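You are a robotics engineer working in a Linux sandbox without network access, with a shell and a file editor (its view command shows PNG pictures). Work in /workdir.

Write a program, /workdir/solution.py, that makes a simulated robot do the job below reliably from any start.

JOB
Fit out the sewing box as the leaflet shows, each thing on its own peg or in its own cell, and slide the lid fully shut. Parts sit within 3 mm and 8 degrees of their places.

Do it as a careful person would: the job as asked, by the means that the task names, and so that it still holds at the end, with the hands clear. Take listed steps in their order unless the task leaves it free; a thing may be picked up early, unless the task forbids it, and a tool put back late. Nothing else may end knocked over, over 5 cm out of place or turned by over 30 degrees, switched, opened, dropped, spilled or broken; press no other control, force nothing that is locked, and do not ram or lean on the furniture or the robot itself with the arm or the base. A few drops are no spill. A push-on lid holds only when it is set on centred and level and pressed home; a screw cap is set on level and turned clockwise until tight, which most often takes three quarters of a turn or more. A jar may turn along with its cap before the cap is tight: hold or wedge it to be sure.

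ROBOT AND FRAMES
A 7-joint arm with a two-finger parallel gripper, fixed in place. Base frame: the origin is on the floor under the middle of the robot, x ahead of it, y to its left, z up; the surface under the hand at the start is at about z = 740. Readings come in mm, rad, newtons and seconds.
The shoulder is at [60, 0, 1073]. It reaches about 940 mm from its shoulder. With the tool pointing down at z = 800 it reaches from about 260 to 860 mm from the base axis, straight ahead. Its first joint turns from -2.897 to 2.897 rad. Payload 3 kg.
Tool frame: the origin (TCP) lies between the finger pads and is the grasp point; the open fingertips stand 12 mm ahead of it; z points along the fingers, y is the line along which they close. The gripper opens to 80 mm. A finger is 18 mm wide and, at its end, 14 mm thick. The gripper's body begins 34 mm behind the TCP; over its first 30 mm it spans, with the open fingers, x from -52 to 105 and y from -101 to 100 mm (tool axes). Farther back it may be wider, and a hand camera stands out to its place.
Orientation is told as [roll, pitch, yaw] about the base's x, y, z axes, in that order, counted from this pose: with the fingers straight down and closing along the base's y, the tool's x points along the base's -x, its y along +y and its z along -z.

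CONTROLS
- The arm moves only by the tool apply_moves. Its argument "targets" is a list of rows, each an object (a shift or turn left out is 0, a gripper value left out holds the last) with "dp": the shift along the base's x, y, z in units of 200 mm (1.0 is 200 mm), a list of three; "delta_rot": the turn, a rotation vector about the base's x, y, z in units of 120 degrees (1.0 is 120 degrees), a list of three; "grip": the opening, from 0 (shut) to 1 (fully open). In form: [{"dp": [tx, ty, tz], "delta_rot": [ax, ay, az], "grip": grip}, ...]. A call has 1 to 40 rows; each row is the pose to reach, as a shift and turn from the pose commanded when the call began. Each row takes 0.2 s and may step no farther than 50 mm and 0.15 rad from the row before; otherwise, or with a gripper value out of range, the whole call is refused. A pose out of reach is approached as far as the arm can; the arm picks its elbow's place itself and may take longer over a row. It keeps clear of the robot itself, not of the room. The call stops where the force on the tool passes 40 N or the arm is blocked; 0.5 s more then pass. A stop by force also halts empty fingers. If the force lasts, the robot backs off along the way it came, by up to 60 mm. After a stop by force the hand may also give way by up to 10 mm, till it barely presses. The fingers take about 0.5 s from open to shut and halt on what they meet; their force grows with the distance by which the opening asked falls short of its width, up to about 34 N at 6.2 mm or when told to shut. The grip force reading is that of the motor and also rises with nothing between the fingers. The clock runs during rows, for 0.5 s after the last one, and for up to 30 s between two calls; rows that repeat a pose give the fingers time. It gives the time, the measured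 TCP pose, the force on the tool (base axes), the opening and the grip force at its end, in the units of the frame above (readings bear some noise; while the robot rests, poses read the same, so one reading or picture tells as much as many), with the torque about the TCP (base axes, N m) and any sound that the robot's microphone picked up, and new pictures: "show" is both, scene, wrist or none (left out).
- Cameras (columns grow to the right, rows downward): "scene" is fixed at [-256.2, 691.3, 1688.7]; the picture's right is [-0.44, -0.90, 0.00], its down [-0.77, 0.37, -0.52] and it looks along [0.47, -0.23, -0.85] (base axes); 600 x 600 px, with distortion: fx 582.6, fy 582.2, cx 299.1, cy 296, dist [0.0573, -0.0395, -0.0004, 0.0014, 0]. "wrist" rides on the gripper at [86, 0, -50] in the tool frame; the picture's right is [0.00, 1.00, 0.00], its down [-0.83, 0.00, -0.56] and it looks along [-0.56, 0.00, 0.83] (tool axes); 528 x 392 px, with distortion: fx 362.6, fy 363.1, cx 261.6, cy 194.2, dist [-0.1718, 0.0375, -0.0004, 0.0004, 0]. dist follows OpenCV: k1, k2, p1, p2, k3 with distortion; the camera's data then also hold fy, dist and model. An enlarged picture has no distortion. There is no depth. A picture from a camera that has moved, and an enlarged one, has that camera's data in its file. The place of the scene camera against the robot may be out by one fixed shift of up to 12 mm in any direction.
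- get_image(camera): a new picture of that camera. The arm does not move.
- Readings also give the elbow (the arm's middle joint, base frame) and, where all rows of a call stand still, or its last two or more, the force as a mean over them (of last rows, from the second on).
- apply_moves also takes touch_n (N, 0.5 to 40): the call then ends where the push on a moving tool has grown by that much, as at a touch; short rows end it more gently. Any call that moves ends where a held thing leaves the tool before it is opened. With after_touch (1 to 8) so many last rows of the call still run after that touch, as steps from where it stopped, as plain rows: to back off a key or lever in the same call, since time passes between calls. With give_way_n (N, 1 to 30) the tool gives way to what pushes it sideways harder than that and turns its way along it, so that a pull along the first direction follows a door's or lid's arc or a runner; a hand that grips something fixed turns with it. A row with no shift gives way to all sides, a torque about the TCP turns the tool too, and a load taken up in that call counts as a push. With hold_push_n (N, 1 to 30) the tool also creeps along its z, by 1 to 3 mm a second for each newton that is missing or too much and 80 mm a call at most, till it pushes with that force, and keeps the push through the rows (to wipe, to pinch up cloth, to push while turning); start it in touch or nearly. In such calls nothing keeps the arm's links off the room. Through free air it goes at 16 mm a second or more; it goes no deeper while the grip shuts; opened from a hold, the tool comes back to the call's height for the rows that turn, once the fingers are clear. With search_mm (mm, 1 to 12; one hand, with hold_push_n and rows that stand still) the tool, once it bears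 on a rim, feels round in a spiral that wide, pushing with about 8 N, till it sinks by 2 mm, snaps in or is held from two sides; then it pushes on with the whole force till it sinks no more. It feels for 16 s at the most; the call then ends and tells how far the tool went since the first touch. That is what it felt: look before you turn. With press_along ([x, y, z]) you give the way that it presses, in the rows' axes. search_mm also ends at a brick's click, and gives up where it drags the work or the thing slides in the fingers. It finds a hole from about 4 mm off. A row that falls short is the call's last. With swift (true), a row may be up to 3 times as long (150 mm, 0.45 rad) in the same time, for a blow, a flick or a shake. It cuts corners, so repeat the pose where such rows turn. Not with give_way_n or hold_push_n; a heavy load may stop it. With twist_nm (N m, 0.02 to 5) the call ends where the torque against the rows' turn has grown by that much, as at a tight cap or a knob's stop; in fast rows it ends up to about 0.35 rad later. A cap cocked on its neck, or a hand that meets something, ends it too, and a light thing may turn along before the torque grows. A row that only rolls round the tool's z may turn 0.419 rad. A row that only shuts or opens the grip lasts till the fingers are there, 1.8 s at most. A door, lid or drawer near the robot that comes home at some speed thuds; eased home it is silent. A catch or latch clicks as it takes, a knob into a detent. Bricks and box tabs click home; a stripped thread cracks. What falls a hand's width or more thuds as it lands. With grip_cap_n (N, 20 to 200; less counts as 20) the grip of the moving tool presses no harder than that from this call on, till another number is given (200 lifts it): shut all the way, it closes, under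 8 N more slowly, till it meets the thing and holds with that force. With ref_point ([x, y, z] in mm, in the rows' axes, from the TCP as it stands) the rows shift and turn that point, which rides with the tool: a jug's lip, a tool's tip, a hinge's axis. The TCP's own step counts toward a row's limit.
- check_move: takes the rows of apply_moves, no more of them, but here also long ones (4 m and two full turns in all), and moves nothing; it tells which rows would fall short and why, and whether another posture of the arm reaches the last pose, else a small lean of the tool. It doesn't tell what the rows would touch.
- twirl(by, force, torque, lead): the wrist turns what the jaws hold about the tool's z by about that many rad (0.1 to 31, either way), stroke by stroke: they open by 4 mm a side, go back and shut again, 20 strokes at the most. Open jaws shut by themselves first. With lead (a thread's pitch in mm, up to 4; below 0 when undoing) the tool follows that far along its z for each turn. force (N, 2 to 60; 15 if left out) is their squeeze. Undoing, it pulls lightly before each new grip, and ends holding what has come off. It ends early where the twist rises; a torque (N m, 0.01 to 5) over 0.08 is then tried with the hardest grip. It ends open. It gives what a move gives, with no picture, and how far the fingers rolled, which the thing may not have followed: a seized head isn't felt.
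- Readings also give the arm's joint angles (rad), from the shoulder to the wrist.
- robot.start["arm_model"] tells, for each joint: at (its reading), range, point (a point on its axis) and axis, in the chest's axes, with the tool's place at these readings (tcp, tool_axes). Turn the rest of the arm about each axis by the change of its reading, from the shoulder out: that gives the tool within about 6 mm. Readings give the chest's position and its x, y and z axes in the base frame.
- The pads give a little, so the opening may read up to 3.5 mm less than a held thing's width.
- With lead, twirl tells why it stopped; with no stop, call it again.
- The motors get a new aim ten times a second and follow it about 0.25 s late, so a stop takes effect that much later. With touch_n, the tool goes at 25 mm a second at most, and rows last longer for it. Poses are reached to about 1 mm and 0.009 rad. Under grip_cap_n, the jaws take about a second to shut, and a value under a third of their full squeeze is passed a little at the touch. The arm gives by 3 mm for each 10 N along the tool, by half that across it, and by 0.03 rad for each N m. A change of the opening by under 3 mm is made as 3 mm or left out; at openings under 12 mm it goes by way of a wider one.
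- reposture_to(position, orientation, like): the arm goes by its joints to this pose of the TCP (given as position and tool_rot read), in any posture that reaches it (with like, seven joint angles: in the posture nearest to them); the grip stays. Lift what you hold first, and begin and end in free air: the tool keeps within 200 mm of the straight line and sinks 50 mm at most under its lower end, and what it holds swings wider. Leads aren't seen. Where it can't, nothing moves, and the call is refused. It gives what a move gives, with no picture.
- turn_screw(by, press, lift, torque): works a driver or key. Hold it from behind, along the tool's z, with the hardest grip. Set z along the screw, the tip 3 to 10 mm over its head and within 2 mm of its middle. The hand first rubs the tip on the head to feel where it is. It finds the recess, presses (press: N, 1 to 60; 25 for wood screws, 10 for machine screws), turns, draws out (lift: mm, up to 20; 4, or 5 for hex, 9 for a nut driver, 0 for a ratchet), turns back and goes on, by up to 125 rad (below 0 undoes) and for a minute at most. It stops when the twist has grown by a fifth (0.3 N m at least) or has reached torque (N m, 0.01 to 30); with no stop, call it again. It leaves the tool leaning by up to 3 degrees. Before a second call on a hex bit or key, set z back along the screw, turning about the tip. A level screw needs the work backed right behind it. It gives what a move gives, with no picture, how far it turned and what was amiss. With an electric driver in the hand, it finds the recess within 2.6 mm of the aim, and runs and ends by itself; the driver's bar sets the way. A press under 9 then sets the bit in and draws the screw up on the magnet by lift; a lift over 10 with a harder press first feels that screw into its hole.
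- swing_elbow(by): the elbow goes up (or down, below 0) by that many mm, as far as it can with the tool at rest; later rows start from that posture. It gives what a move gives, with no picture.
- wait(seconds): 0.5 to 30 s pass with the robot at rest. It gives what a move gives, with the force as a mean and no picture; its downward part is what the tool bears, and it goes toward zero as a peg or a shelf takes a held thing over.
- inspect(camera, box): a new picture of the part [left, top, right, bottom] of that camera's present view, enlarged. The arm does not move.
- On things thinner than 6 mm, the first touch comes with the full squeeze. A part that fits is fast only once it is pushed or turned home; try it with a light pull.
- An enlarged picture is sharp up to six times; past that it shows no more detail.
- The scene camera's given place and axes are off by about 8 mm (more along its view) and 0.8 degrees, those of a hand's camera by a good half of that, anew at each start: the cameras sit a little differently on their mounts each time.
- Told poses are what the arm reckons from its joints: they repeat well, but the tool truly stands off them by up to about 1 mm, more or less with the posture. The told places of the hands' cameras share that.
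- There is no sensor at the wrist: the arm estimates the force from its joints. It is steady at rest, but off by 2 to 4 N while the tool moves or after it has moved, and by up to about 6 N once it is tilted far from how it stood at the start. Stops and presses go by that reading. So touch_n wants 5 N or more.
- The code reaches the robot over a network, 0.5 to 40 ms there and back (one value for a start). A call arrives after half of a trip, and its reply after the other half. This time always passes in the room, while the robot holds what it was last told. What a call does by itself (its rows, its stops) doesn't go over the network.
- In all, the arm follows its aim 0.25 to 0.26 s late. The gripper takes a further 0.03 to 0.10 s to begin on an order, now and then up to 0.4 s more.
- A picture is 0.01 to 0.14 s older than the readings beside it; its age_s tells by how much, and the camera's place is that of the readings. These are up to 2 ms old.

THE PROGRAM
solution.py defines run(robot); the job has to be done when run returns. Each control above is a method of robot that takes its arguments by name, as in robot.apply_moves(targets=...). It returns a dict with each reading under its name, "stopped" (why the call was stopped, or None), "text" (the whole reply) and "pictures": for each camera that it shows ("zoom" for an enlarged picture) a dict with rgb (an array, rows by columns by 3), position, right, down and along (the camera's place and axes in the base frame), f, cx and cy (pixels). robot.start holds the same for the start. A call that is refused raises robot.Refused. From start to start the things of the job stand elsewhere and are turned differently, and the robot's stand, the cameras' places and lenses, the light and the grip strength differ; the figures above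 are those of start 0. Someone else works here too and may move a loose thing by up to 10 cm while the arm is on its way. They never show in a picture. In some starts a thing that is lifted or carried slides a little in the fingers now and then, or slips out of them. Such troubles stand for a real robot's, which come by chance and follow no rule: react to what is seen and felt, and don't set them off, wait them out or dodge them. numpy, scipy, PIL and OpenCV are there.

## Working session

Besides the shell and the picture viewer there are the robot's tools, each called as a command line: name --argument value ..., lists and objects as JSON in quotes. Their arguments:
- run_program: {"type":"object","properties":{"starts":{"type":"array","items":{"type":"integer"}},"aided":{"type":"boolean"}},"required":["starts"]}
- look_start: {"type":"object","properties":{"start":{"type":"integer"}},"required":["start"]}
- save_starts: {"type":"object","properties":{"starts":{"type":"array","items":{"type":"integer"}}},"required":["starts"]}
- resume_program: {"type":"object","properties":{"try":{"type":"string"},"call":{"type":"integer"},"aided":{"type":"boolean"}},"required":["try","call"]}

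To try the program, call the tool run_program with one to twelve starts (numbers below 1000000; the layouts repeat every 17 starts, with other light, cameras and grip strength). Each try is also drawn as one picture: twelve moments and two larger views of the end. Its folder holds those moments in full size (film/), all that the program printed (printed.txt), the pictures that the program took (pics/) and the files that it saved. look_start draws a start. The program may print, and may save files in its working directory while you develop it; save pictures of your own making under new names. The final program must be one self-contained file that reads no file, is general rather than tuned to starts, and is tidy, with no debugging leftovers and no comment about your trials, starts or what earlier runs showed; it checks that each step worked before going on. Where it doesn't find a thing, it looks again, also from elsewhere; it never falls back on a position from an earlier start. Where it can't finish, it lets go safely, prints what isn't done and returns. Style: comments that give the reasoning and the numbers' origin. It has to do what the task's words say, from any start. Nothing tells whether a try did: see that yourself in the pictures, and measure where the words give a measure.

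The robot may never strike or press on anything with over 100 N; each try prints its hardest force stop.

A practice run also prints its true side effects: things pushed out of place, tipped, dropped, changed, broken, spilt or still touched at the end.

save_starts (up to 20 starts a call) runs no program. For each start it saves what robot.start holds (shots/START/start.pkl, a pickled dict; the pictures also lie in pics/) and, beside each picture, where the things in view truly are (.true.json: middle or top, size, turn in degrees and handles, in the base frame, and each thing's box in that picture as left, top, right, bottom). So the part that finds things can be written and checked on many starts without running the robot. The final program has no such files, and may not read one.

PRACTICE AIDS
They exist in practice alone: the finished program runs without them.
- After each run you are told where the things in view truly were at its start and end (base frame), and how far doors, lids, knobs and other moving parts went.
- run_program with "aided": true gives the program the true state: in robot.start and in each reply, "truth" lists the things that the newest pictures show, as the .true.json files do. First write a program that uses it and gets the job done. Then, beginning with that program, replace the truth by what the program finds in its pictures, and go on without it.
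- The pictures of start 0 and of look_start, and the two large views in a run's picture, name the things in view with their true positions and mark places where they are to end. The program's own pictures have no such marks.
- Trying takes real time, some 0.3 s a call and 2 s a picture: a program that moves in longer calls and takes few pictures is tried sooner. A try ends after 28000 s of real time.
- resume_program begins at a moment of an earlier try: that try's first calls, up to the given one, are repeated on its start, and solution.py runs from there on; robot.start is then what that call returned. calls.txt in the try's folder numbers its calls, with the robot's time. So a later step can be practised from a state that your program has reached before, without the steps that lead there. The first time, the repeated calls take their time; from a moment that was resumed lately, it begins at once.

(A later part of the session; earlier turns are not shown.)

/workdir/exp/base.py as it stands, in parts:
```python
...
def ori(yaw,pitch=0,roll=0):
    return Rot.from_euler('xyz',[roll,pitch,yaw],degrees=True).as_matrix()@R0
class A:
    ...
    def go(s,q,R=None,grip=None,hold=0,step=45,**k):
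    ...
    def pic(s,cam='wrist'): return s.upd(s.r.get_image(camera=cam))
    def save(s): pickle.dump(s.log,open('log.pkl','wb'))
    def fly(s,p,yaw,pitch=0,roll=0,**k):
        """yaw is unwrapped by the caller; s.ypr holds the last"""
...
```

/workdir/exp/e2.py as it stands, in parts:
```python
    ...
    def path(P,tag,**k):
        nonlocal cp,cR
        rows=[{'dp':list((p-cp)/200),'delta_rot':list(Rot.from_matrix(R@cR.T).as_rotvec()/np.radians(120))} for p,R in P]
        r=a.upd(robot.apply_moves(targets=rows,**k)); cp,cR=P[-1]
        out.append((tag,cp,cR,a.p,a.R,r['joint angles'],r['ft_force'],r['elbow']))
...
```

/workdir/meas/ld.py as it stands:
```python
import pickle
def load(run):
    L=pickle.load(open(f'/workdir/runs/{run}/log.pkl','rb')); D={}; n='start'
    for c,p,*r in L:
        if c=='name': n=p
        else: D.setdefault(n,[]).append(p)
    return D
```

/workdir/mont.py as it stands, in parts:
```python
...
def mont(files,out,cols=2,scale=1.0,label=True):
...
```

View /workdir/start0/pics/000_scene.png

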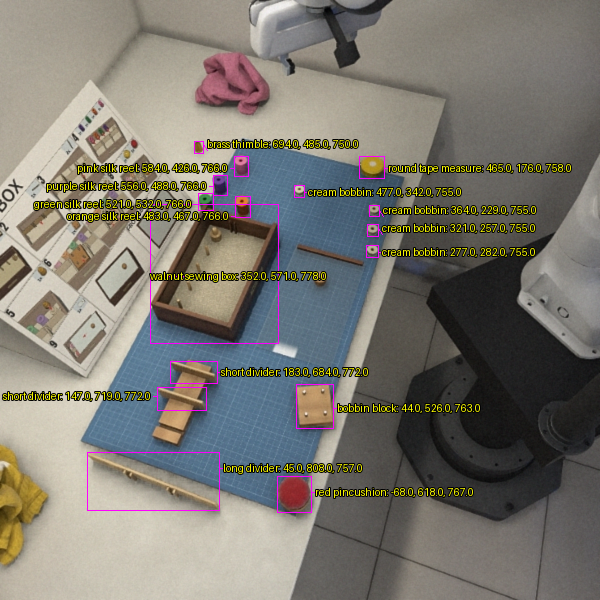

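```bash
cd /workdir; cat > /tmp/m.py <<'E'
import sys; sys.path.insert(0,'meas'); sys.path.insert(0,'.')
from ld import load; from mont import mont
D=load('008_start0')
for k,v in D.items(): print(k,len(v),[int(p['f']) for p in v])
ims=[]
for k in ['reel','thimble','bobbin','tape','knob','strip','block','mouth','rib']:
    ims.append(D[k][1]['rgb'][:,:,::-1])
mont(ims,'v/a.png',3,0.8)
D=load('009_start15')
for k,v in D.items(): print(k,len(v),[int(p['f']) for p in v])
E
python3 /tmp/m.py; cat mont.py; cat exp/e3.py | head -60
```

```text
start 2 [582, 362]
reel 4 [1383, 1373, 1385, 1394]
thimble 4 [2089, 2071, 2089, 2071]
bobbin 4 [2271, 2271, 2243, 2257]
tape 4 [1102, 1096, 1096, 1096]
knob 4 [1236, 1244, 1236, 1235]
strip 4 [1415, 1416, 1412, 1415]
lidend 4 [1412, 1426, 1415, 1415]
block 5 [744, 744, 745, 743, 747]
cushion 4 [936, 944, 951, 951]
short 5 [1316, 1317, 1304, 1304, 1305]
long 4 [493, 403, 402, 402]
longc 3 [1782, 1800, 1415]
mouth 4 [1795, 1777, 1795, 1795]
rib 3 [2191, 2187, 2165]
peg 3 [2614, 3741, 2631]
hand 9 [1923, 1930, 1923, 1912, 2009, 1912, 4021, 1999, 4021]
start 2 [646, 362]
box 6 [362, 362, 362, 362, 362, 362]
cushion 4 [984, 985, 983, 983]
short 5 [788, 781, 780, 786, 791]
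rack 4 [571, 574, 571, 572]
long 4 [403, 404, 404, 404]
longc 4 [1426, 1426, 1426, 1426]
longe 3 [1426, 1426, 1415]
leaflet 10 [362, 362, 1070, 1036, 1015, 1049, 1012, 362, 646, 362]
import sys, cv2, numpy as np
def mont(files,out,cols=2,scale=1.0,label=True):
    ims=[cv2.imread(f) if isinstance(f,str) else f for f in files]
    ims=[cv2.resize(i,None,fx=scale,fy=scale,interpolation=cv2.INTER_CUBIC if scale>1 else cv2.INTER_AREA) for i in ims]
    h=max(i.shape[0] for i in ims); w=max(i.shape[1] for i in ims)
    rows=(len(ims)+cols-1)//cols
    M=np.zeros((rows*h,cols*w,3),np.uint8)
    for k,i in enumerate(ims):
        if label and isinstance(files[k],str): cv2.putText(i,files[k].split('/')[-1][:-4],(4,14),0,0.45,(0,0,255),1)
        M[k//cols*h:k//cols*h+i.shape[0],k%cols*w:k%cols*w+i.shape[1]]=i
    cv2.imwrite(out,M)
if __name__=='__main__':
    mont(sys.argv[4:],sys.argv[1],int(sys.argv[2]),float(sys.argv[3]))
def run(robot):
    a=A(robot)
    c=np.array([352,571,0.]); u=np.array([.7071,-.7071,0]); v=np.array([.7071,.7071,0])
    B=lambda x,y,z:c+u*x+v*y+[0,0,z]
    def around(name,pt,half,views,d=190):
        a.log.append(('name',name,0,0,0))
        for yaw,pitch in views:
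            a.go(a.p*[1,1,0]+[0,0,930]) if a.p[2]<930 else None
            R=ori(yaw,pitch); tp=np.array(pt)-R@np.array([-.5623,0,.827])*d-R@np.array([85.5,0,-50])
            a.go([tp[0],tp[1],max(930,tp[2])],R)
            r=a.look(pt,yaw,pitch,d); a.zoom(pt,half)
            if r['stopped'] or np.abs(a.err[0]).max()>2: print(name,yaw,pitch,r['stopped'],a.err)
    a.go(B(250,-150,1000),ori(45))
    V4=[(45,-10),(-20,0),(110,30),(170,0)]
    around('reel',[584,426,766],36,V4)
    around('thimble',[694,485,750],24,[(45,-10),(-20,0),(110,0),(170,30)])
    around('bobbin',[477,342,755],22,V4)
    around('tape',[465,176,758],45,[(45,-10),(-20,0),(110,30),(150,0)])
    around('knob',B(48,-180,765),40,V4)
    around('strip',B(108,-130,755),35,V4)
    around('lidend',B(-112,-120,752),35,V4)
    around('block',[44,526,763],65,[(45,-10),(0,0),(110,30),(170,0),(250,0)])
    around('cushion',[-68,618,767],50,[(45,-10),(0,0),(110,30),(170,0)])
    around('short',[183,684,772],65,[(45,-10),(0,0),(110,30),(170,0),(135,0)])
    around('long',[45,808,757],130,[(135,0),(180,0),(90,0),(225,30)],220)
    around('longc',[45+25,808+25,757],35,[(135,0),(180,0),(225,30)],190)
    a.go(a.p*[1,1,0]+[0,0,950])
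    around('mouth',B(114,71,800),22,[(135,-10),(100,-20),(180,-15),(45,0)],150)
    around('rib',B(107,15,785),18,[(-45,0),(135,30),(45,0)],150)
    around('peg',B(0,42,783),15,[(45,0),(45,30),(135,0)],150)
    a.log.append(('name','hand',0,0,0))
    for yaw in (-26,64,154):
        a.go(B(0,-150,1000),ori(yaw)); a.zoom(a.p+[0,0,50],130,'scene')
    a.go(B(0,-150,1000),ori(64,0,0)); 
    a.go(B(0,-150,1000),ori(64,0,-50)); a.zoom(a.p+a.R@[0,0,-50],130,'scene')
    a.go(B(0,-150,1000),ori(64,0,50)); a.zoom(a.p+a.R@[0,0,-50],130,'scene')
    a.go(B(0,-150,1000),ori(-26,-50,0)); a.zoom(a.p+a.R@[0,0,-50],130,'scene');a.zoom(a.p+a.R@[0,0,-10],65,'scene')
    a.go(B(0,-150,1000),ori(-26,50,0)); a.zoom(a.p+a.R@[0,0,-50],130,'scene');a.zoom(a.p+a.R@[0,0,-10],65,'scene')
    a.save()
```

View /workdir/v/a.png

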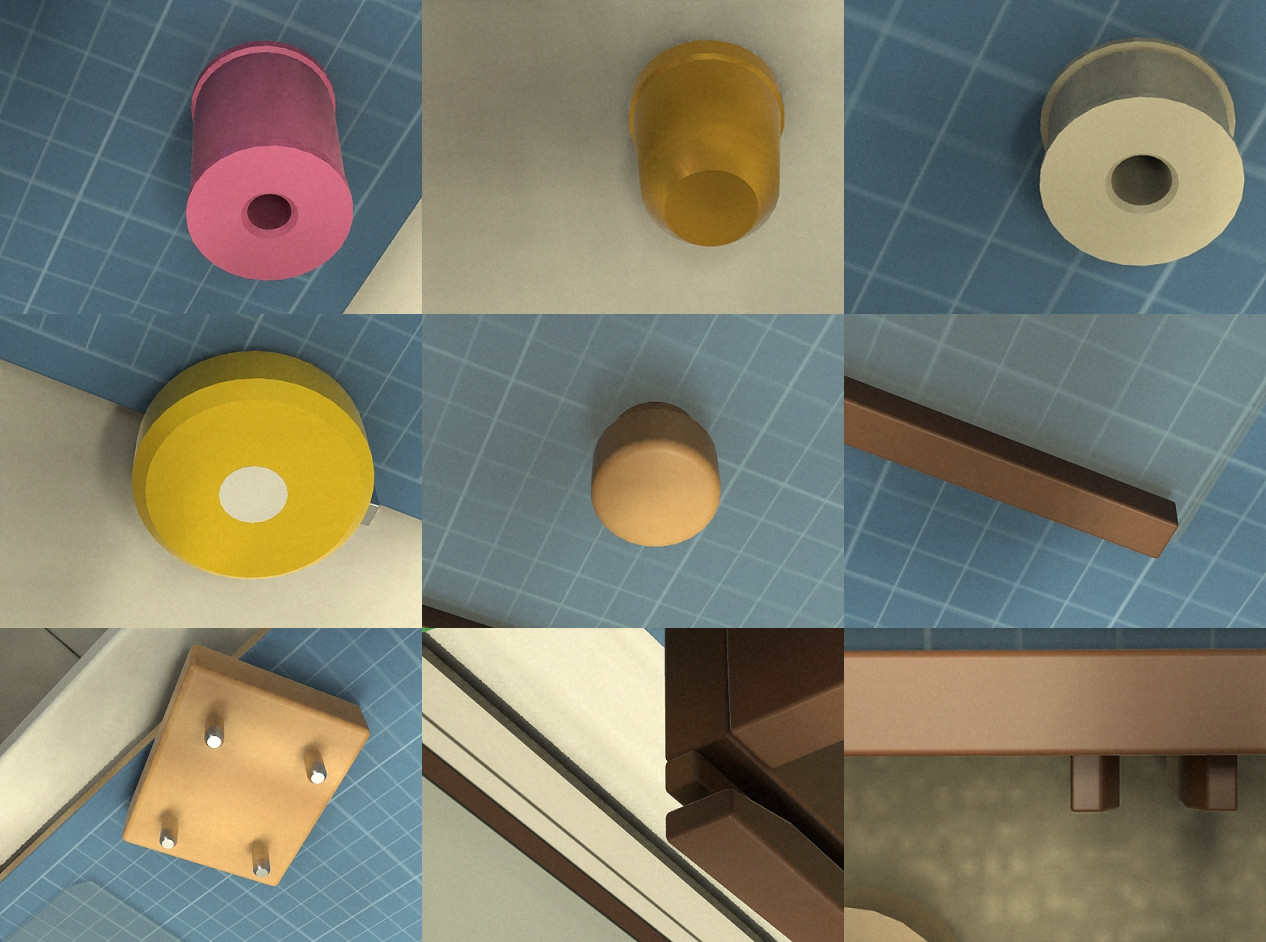

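```bash
cd /workdir; cat > /tmp/m.py <<'E'
import sys; sys.path.insert(0,'meas'); sys.path.insert(0,'.')
from ld import load; from mont import mont
D=load('009_start15')
ims=[D[k][i]['rgb'][:,:,::-1] for k,i in [('box',0),('box',3),('cushion',1),('short',1),('rack',0),('long',0),('longc',0),('longe',0),('leaflet',0)]]
mont(ims,'v/a.png',3,0.9)
E
python3 /tmp/m.py; python3 mont.py v/b.png 4 0.62 $(for i in 1 3 4 5 6 7 8 10 11 12 14 16; do echo shots/$i/pics/000_scene.png; done)
```

```text
(no output)
```

View /workdir/v/a.png

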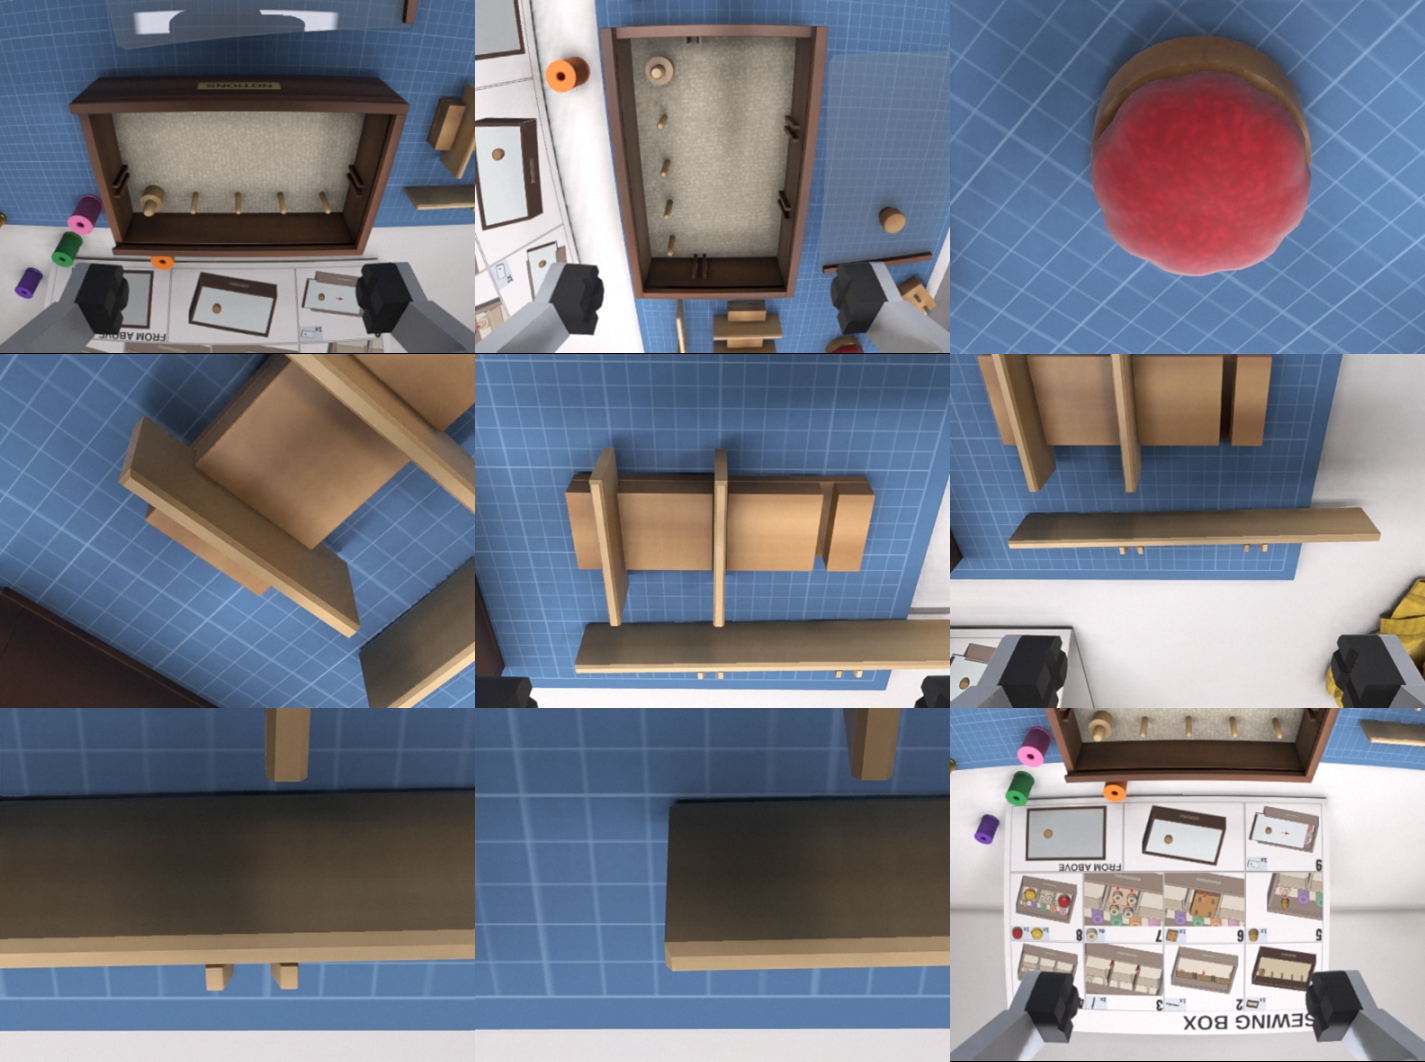

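View /workdir/v/b.png

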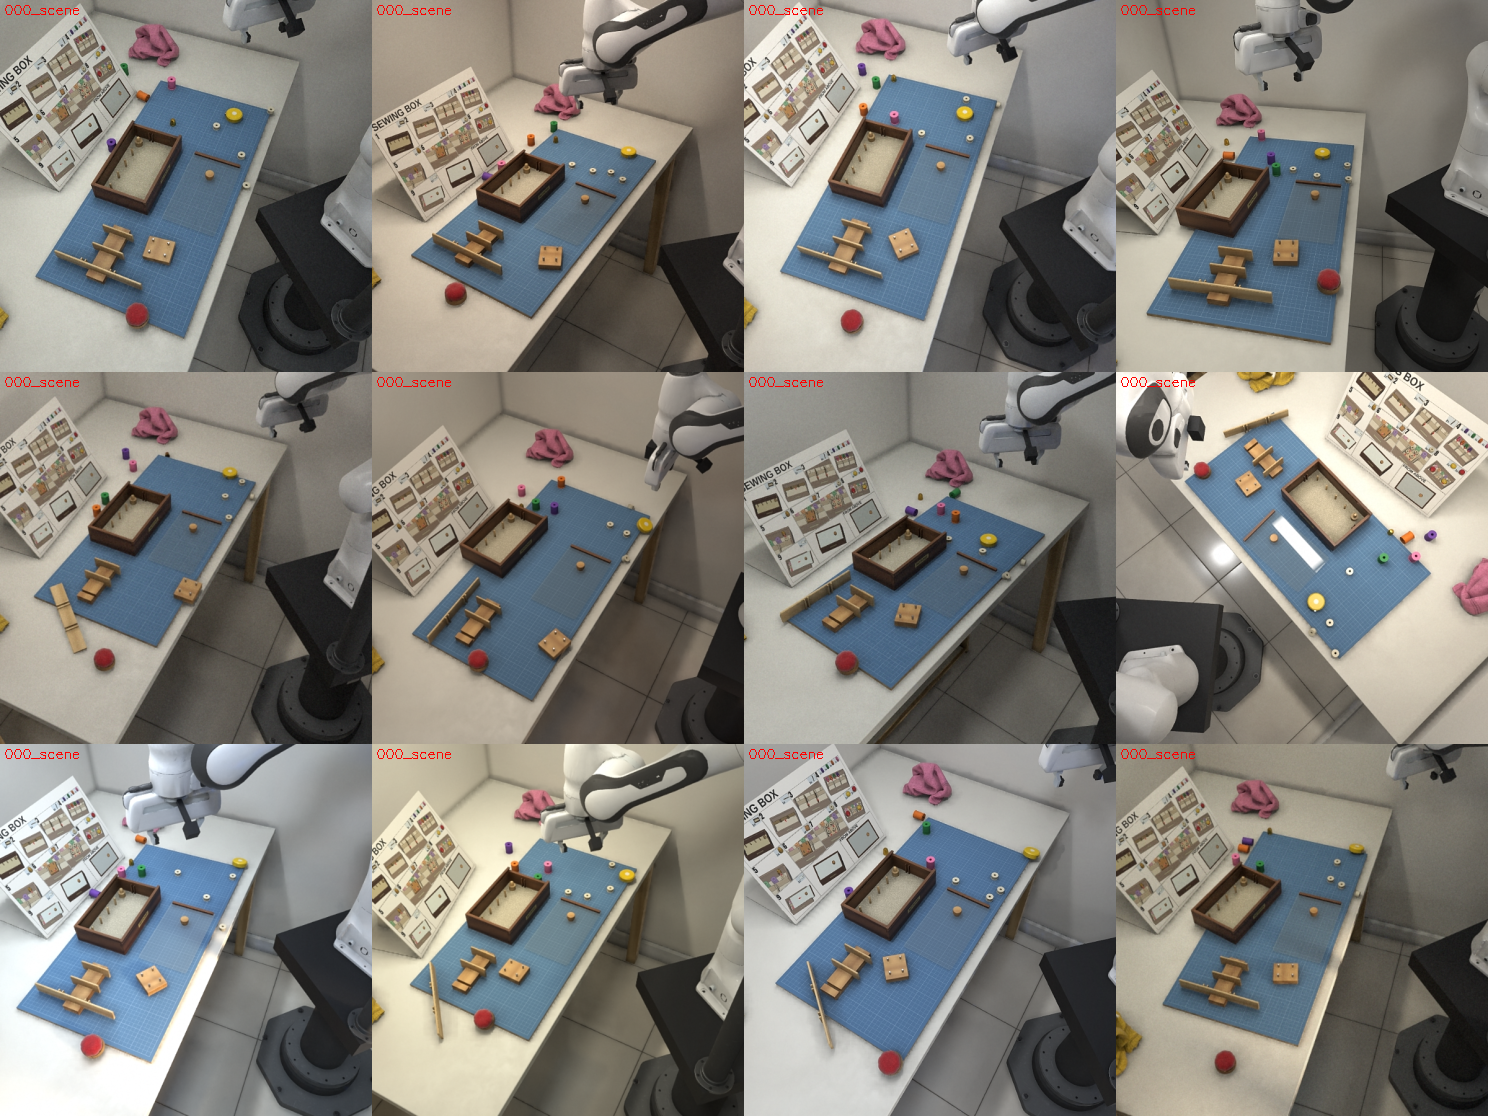

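```bash
cd /workdir; cat > /tmp/m.py <<'E'
import json,pickle,numpy as np
np.set_printoptions(suppress=True,linewidth=200,precision=0)
for s in range(17):
    st=pickle.load(open(f'shots/{s}/start.pkl','rb')); T=json.load(open(f'shots/{s}/pics/000_scene.true.json'))['things']
    b=T[0]; c=np.array(b['centre']); y=np.radians(b['yaw']); u=np.array([np.cos(y),np.sin(y),0]); v=np.array([-u[1],u[0],0])
    j1=np.array(st['arm_model']['joints'][0]['point']) if 'joints' in st['arm_model'] else None
    sh=np.array([60,0,0])
    rb=np.array([(sh-c)@u,(sh-c)@v]); k=c+290*u
    P=np.array([[(np.array(t['centre'])-c)@u,(np.array(t['centre'])-c)@v] for t in T[1:]])
    print(s,c,b['yaw'],'robot in box',rb,'knob r',np.hypot(*(k-sh)[:2]).round(),'ext',P.min(0),P.max(0),'maxr',max(np.hypot(*(np.array(t['centre'])-sh)[:2]) for t in T).round(),'minr',min(np.hypot(*(np.array(t['centre'])-sh)[:2]) for t in T).round(),j1,st.get('chest position'),len(T))
print(st.keys()); print(st['arm_model'])
E
python3 /tmp/m.py
```

```text
0 [352. 571. 778.] -45.0 robot in box [ 197. -610.] knob r 617.0 ext [-385. -264.] [359. 181.] maxr 808.0 minr 356.0 None [0.1, 0.1, 1073.1] 16
1 [390. 460. 778.] -45.0 robot in box [  92. -559.] knob r 593.0 ext [-358. -284.] [353. 223.] maxr 824.0 minr 276.0 None [-0.0, 0.0, 1073.0] 16
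2 [460. 531. 778.] -45.0 robot in box [  93. -658.] knob r 687.0 ext [-349. -289.] [318. 153.] maxr 832.0 minr 376.0 None [-0.0, -0.0, 1073.1] 16
3 [460. 531. 778.] -45.0 robot in box [  93. -658.] knob r 687.0 ext [-400. -230.] [352. 130.] maxr 811.0 minr 442.0 None [0.0, -0.1, 1073.1] 16
4 [460. 460. 778.] -45.0 robot in box [  42. -608.] knob r 657.0 ext [-413. -281.] [343. 186.] maxr 849.0 minr 399.0 None [-0.1, 0.1, 1072.7] 16
5 [385. 606. 778.] -53.0 robot in box [ 288. -624.] knob r 624.0 ext [-276. -332.] [348. 158.] maxr 782.0 minr 344.0 None [0.0, 0.0, 1072.9] 16
6 [460. 531. 778.] -45.0 robot in box [  93. -658.] knob r 687.0 ext [-448. -288.] [374. 197.] maxr 880.0 minr 402.0 None [0.1, -0.1, 1073.1] 16
7 [814. 121. 778.] -93.0 robot in box [ 160. -747.] knob r 758.0 ext [-363. -337.] [352.  96.] maxr 845.0 minr 410.0 None [0.0, 0.1, 1073.0] 16
8 [390. 602. 778.] -45.0 robot in box [ 192. -659.] knob r 666.0 ext [-374. -289.] [385. 165.] maxr 849.0 minr 370.0 None [0.0, -0.0, 1073.2] 16
9 [460. 531. 778.] -45.0 robot in box [  93. -658.] knob r 687.0 ext [-438. -283.] [372. 142.] maxr 830.0 minr 396.0 None [-0.1, -0.0, 1073.1] 16
10 [460. 531. 778.] -45.0 robot in box [  93. -658.] knob r 687.0 ext [-352. -280.] [340. 173.] maxr 852.0 minr 412.0 None [0.0, 0.1, 1072.8] 16
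11 [390. 611. 778.] -45.0 robot in box [ 199. -665.] knob r 672.0 ext [-379. -290.] [373. 127.] maxr 811.0 minr 393.0 None [-0.2, -0.1, 1072.9] 16
12 [496. 496. 778.] -45.0 robot in box [  42. -659.] knob r 704.0 ext [-375. -260.] [398. 158.] maxr 844.0 minr 459.0 None [0.0, -0.0, 1073.2] 16
13 [460. 531. 778.] -45.0 robot in box [  93. -658.] knob r 687.0 ext [-354. -287.] [352. 182.] maxr 856.0 minr 376.0 None [0.2, 0.0, 1073.1] 16
14 [425. 566. 778.] -45.0 robot in box [ 142. -658.] knob r 675.0 ext [-375. -267.] [369. 127.] maxr 810.0 minr 411.0 None [-0.0, -0.0, 1073.1] 16
15 [651.  50. 778.] -90.0 robot in box [  50. -591.] knob r 638.0 ext [-283. -271.] [371. 199.] maxr 825.0 minr 425.0 None [0.0, 0.0, 1073.2] 16
16 [528. 588. 778.] -59.0 robot in box [ 263. -704.] knob r 705.0 ext [-410. -275.] [411. 152.] maxr 856.0 minr 430.0 None [-0.1, 0.1, 1073.1] 16
dict_keys(['stopped', 'text', 'clock', 'position', 'tool_rot', 'ft_force', 'ft_torque', 'gripper_width', 'grip_force', 'joint angles', 'elbow', 'chest position', 'chest axes', 'pictures', 'arm_model'])
{'at': [0.23824, -0.59341, 0.02025, 2.54068, 0.01204, 1.19538, 0.25063], 'range': [[-2.86234, 2.86234], [-1.72788, 1.72788], [-2.86234, 2.86234], [0.10472, 3.03687], [-2.86234, 2.86234], [-0.57596, 3.12414], [-3.64774, 2.07694]], 'point': [[60.0, 0.0, 0.0], [60.0, 0.0, 0.0], [-111.7, -41.7, 262.0], [-45.7, -23.9, 308.1], [329.4, 73.1, 243.6], [329.4, 73.1, 243.6], [414.6, 94.9, 136.5]], 'axis': [[0.0, 0.0, 1.0], [-0.2361, 0.9717, 0.0], [-0.5434, -0.132, 0.829], [-0.2523, 0.9676, -0.0113], [0.9009, 0.2306, -0.3677], [-0.2481, 0.9687, -0.0001], [-0.001, -0.0004, -1.0]], 'slides': [False, False, False, False, False, False, False], 'tcp': [414.5, 94.9, 36.5], 'tool_axes': [[-1.0, -0.0001, 0.001], [-0.0001, 1.0, -0.0004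], [-0.001, -0.0004, -1.0]]}
```

```bash
cd /workdir; cat > exp/e5.py <<'E'
import cv2
def run(robot):
    a=A(robot); P=robot.start['pictures']['scene']
    hsv=cv2.cvtColor(cv2.GaussianBlur(P['rgb'],(0,0),1.5),cv2.COLOR_RGB2HSV)
    m=((hsv[...,0]>92)&(hsv[...,0]<120)&(hsv[...,1]>70)).astype(np.uint8)
    m=cv2.morphologyEx(m,cv2.MORPH_OPEN,np.ones((3,3)))
    n,lab,st,_=cv2.connectedComponentsWithStats(m); keep=[i for i in range(1,n) if st[i,4]>0.15*st[1:,4].max()]
    vv,uu=np.nonzero(np.isin(lab,keep)); d=np.c_[(uu-P['cx'])/P['f'],(vv-P['cy'])/P['f'],np.ones(len(uu))]@np.array([P['right'],P['down'],P['along']])
    X=P['position']+d*((749-P['position'][2])/d[:,2:]); (cx,cy),(w,h),ang=cv2.minAreaRect(X[:,:2].astype(np.float32))
    if w<h: ang+=90; w,h=h,w
    u=np.array([np.cos(np.radians(ang)),np.sin(np.radians(ang)),0]); v=np.array([-u[1],u[0],0]); c=np.array([cx,cy,0])
    if v@c<0: u,v=-u,-v
    yaw=np.degrees(np.arctan2(v[1],v[0])); print('mat',c,w,h,yaw)
    B=lambda x,y,z:c+u*x+v*y+[0,0,z]
    truth=robot.start['truth']; truth=truth['things'] if isinstance(truth,dict) else truth
    pickle.dump((truth,c,yaw),open('truth.pkl','wb'))
    def look(name,pt,yw,pitch,d):
        R=ori(yw,pitch); tp=np.array(pt)-R@np.array([-.5623,0,.827])*d-R@np.array([85.5,0,-50])
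        a.log.append(('name',name,0,0,0))
        r=a.fly(tp,yw,pitch); a.go(a.p,hold=1) if 0 else None; a.pic()
        if r['stopped'] or abs(a.err).max()>3: print(name,yw,pitch,r['stopped'],a.err)
    def far(name,pt,yw,pitch,d):
        while True:
            R=ori(yw,pitch); tp=np.array(pt)-R@np.array([-.5623,0,.827])*d-R@np.array([85.5,0,-50])
            w=tp-207*R[:,2]-[60,0,1073]; t=w-(w@R[:,2])*R[:,2]
            if np.linalg.norm(w-88*t/np.linalg.norm(t))<690 or pitch<-25: break
            pitch-=3
        look(name,pt,yw,pitch,d)
    for x in (345,115,-115,-345): far('survey',B(x,-110,745),yaw,30,340)
    for x in (-345,-115,115,345): far('survey',B(x,170,745),yaw,25,370)
    b=np.array(truth[0]['centre'])
    for dy,p in ((-75,5),(-40,35),(0,-10),(45,30),(90,0),(130,25)): far('box',b,yaw+dy,p,290)
    a.fly(B(100,0,1000),yaw,0)
    odd=[t for t in truth[1:] if t['tilt']>5 or t['name']=='brass thimble' or t['name']=='long divider' or ('bobbin' in t['name'] and t['foot_top_z'][0]<745)]
    odd.sort(key=lambda t:-(np.array(t['centre'])@u))
    for t in odd:
        p=np.array(t['centre']); az=np.degrees(np.arctan2(p[1],p[0]-60))
        for dy in (-35,35): far(t['name'],p,az+dy,8,230)
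    a.save()
E
cat exp/base.py exp/e5.py > solution.py
```

```text
(no output)
```

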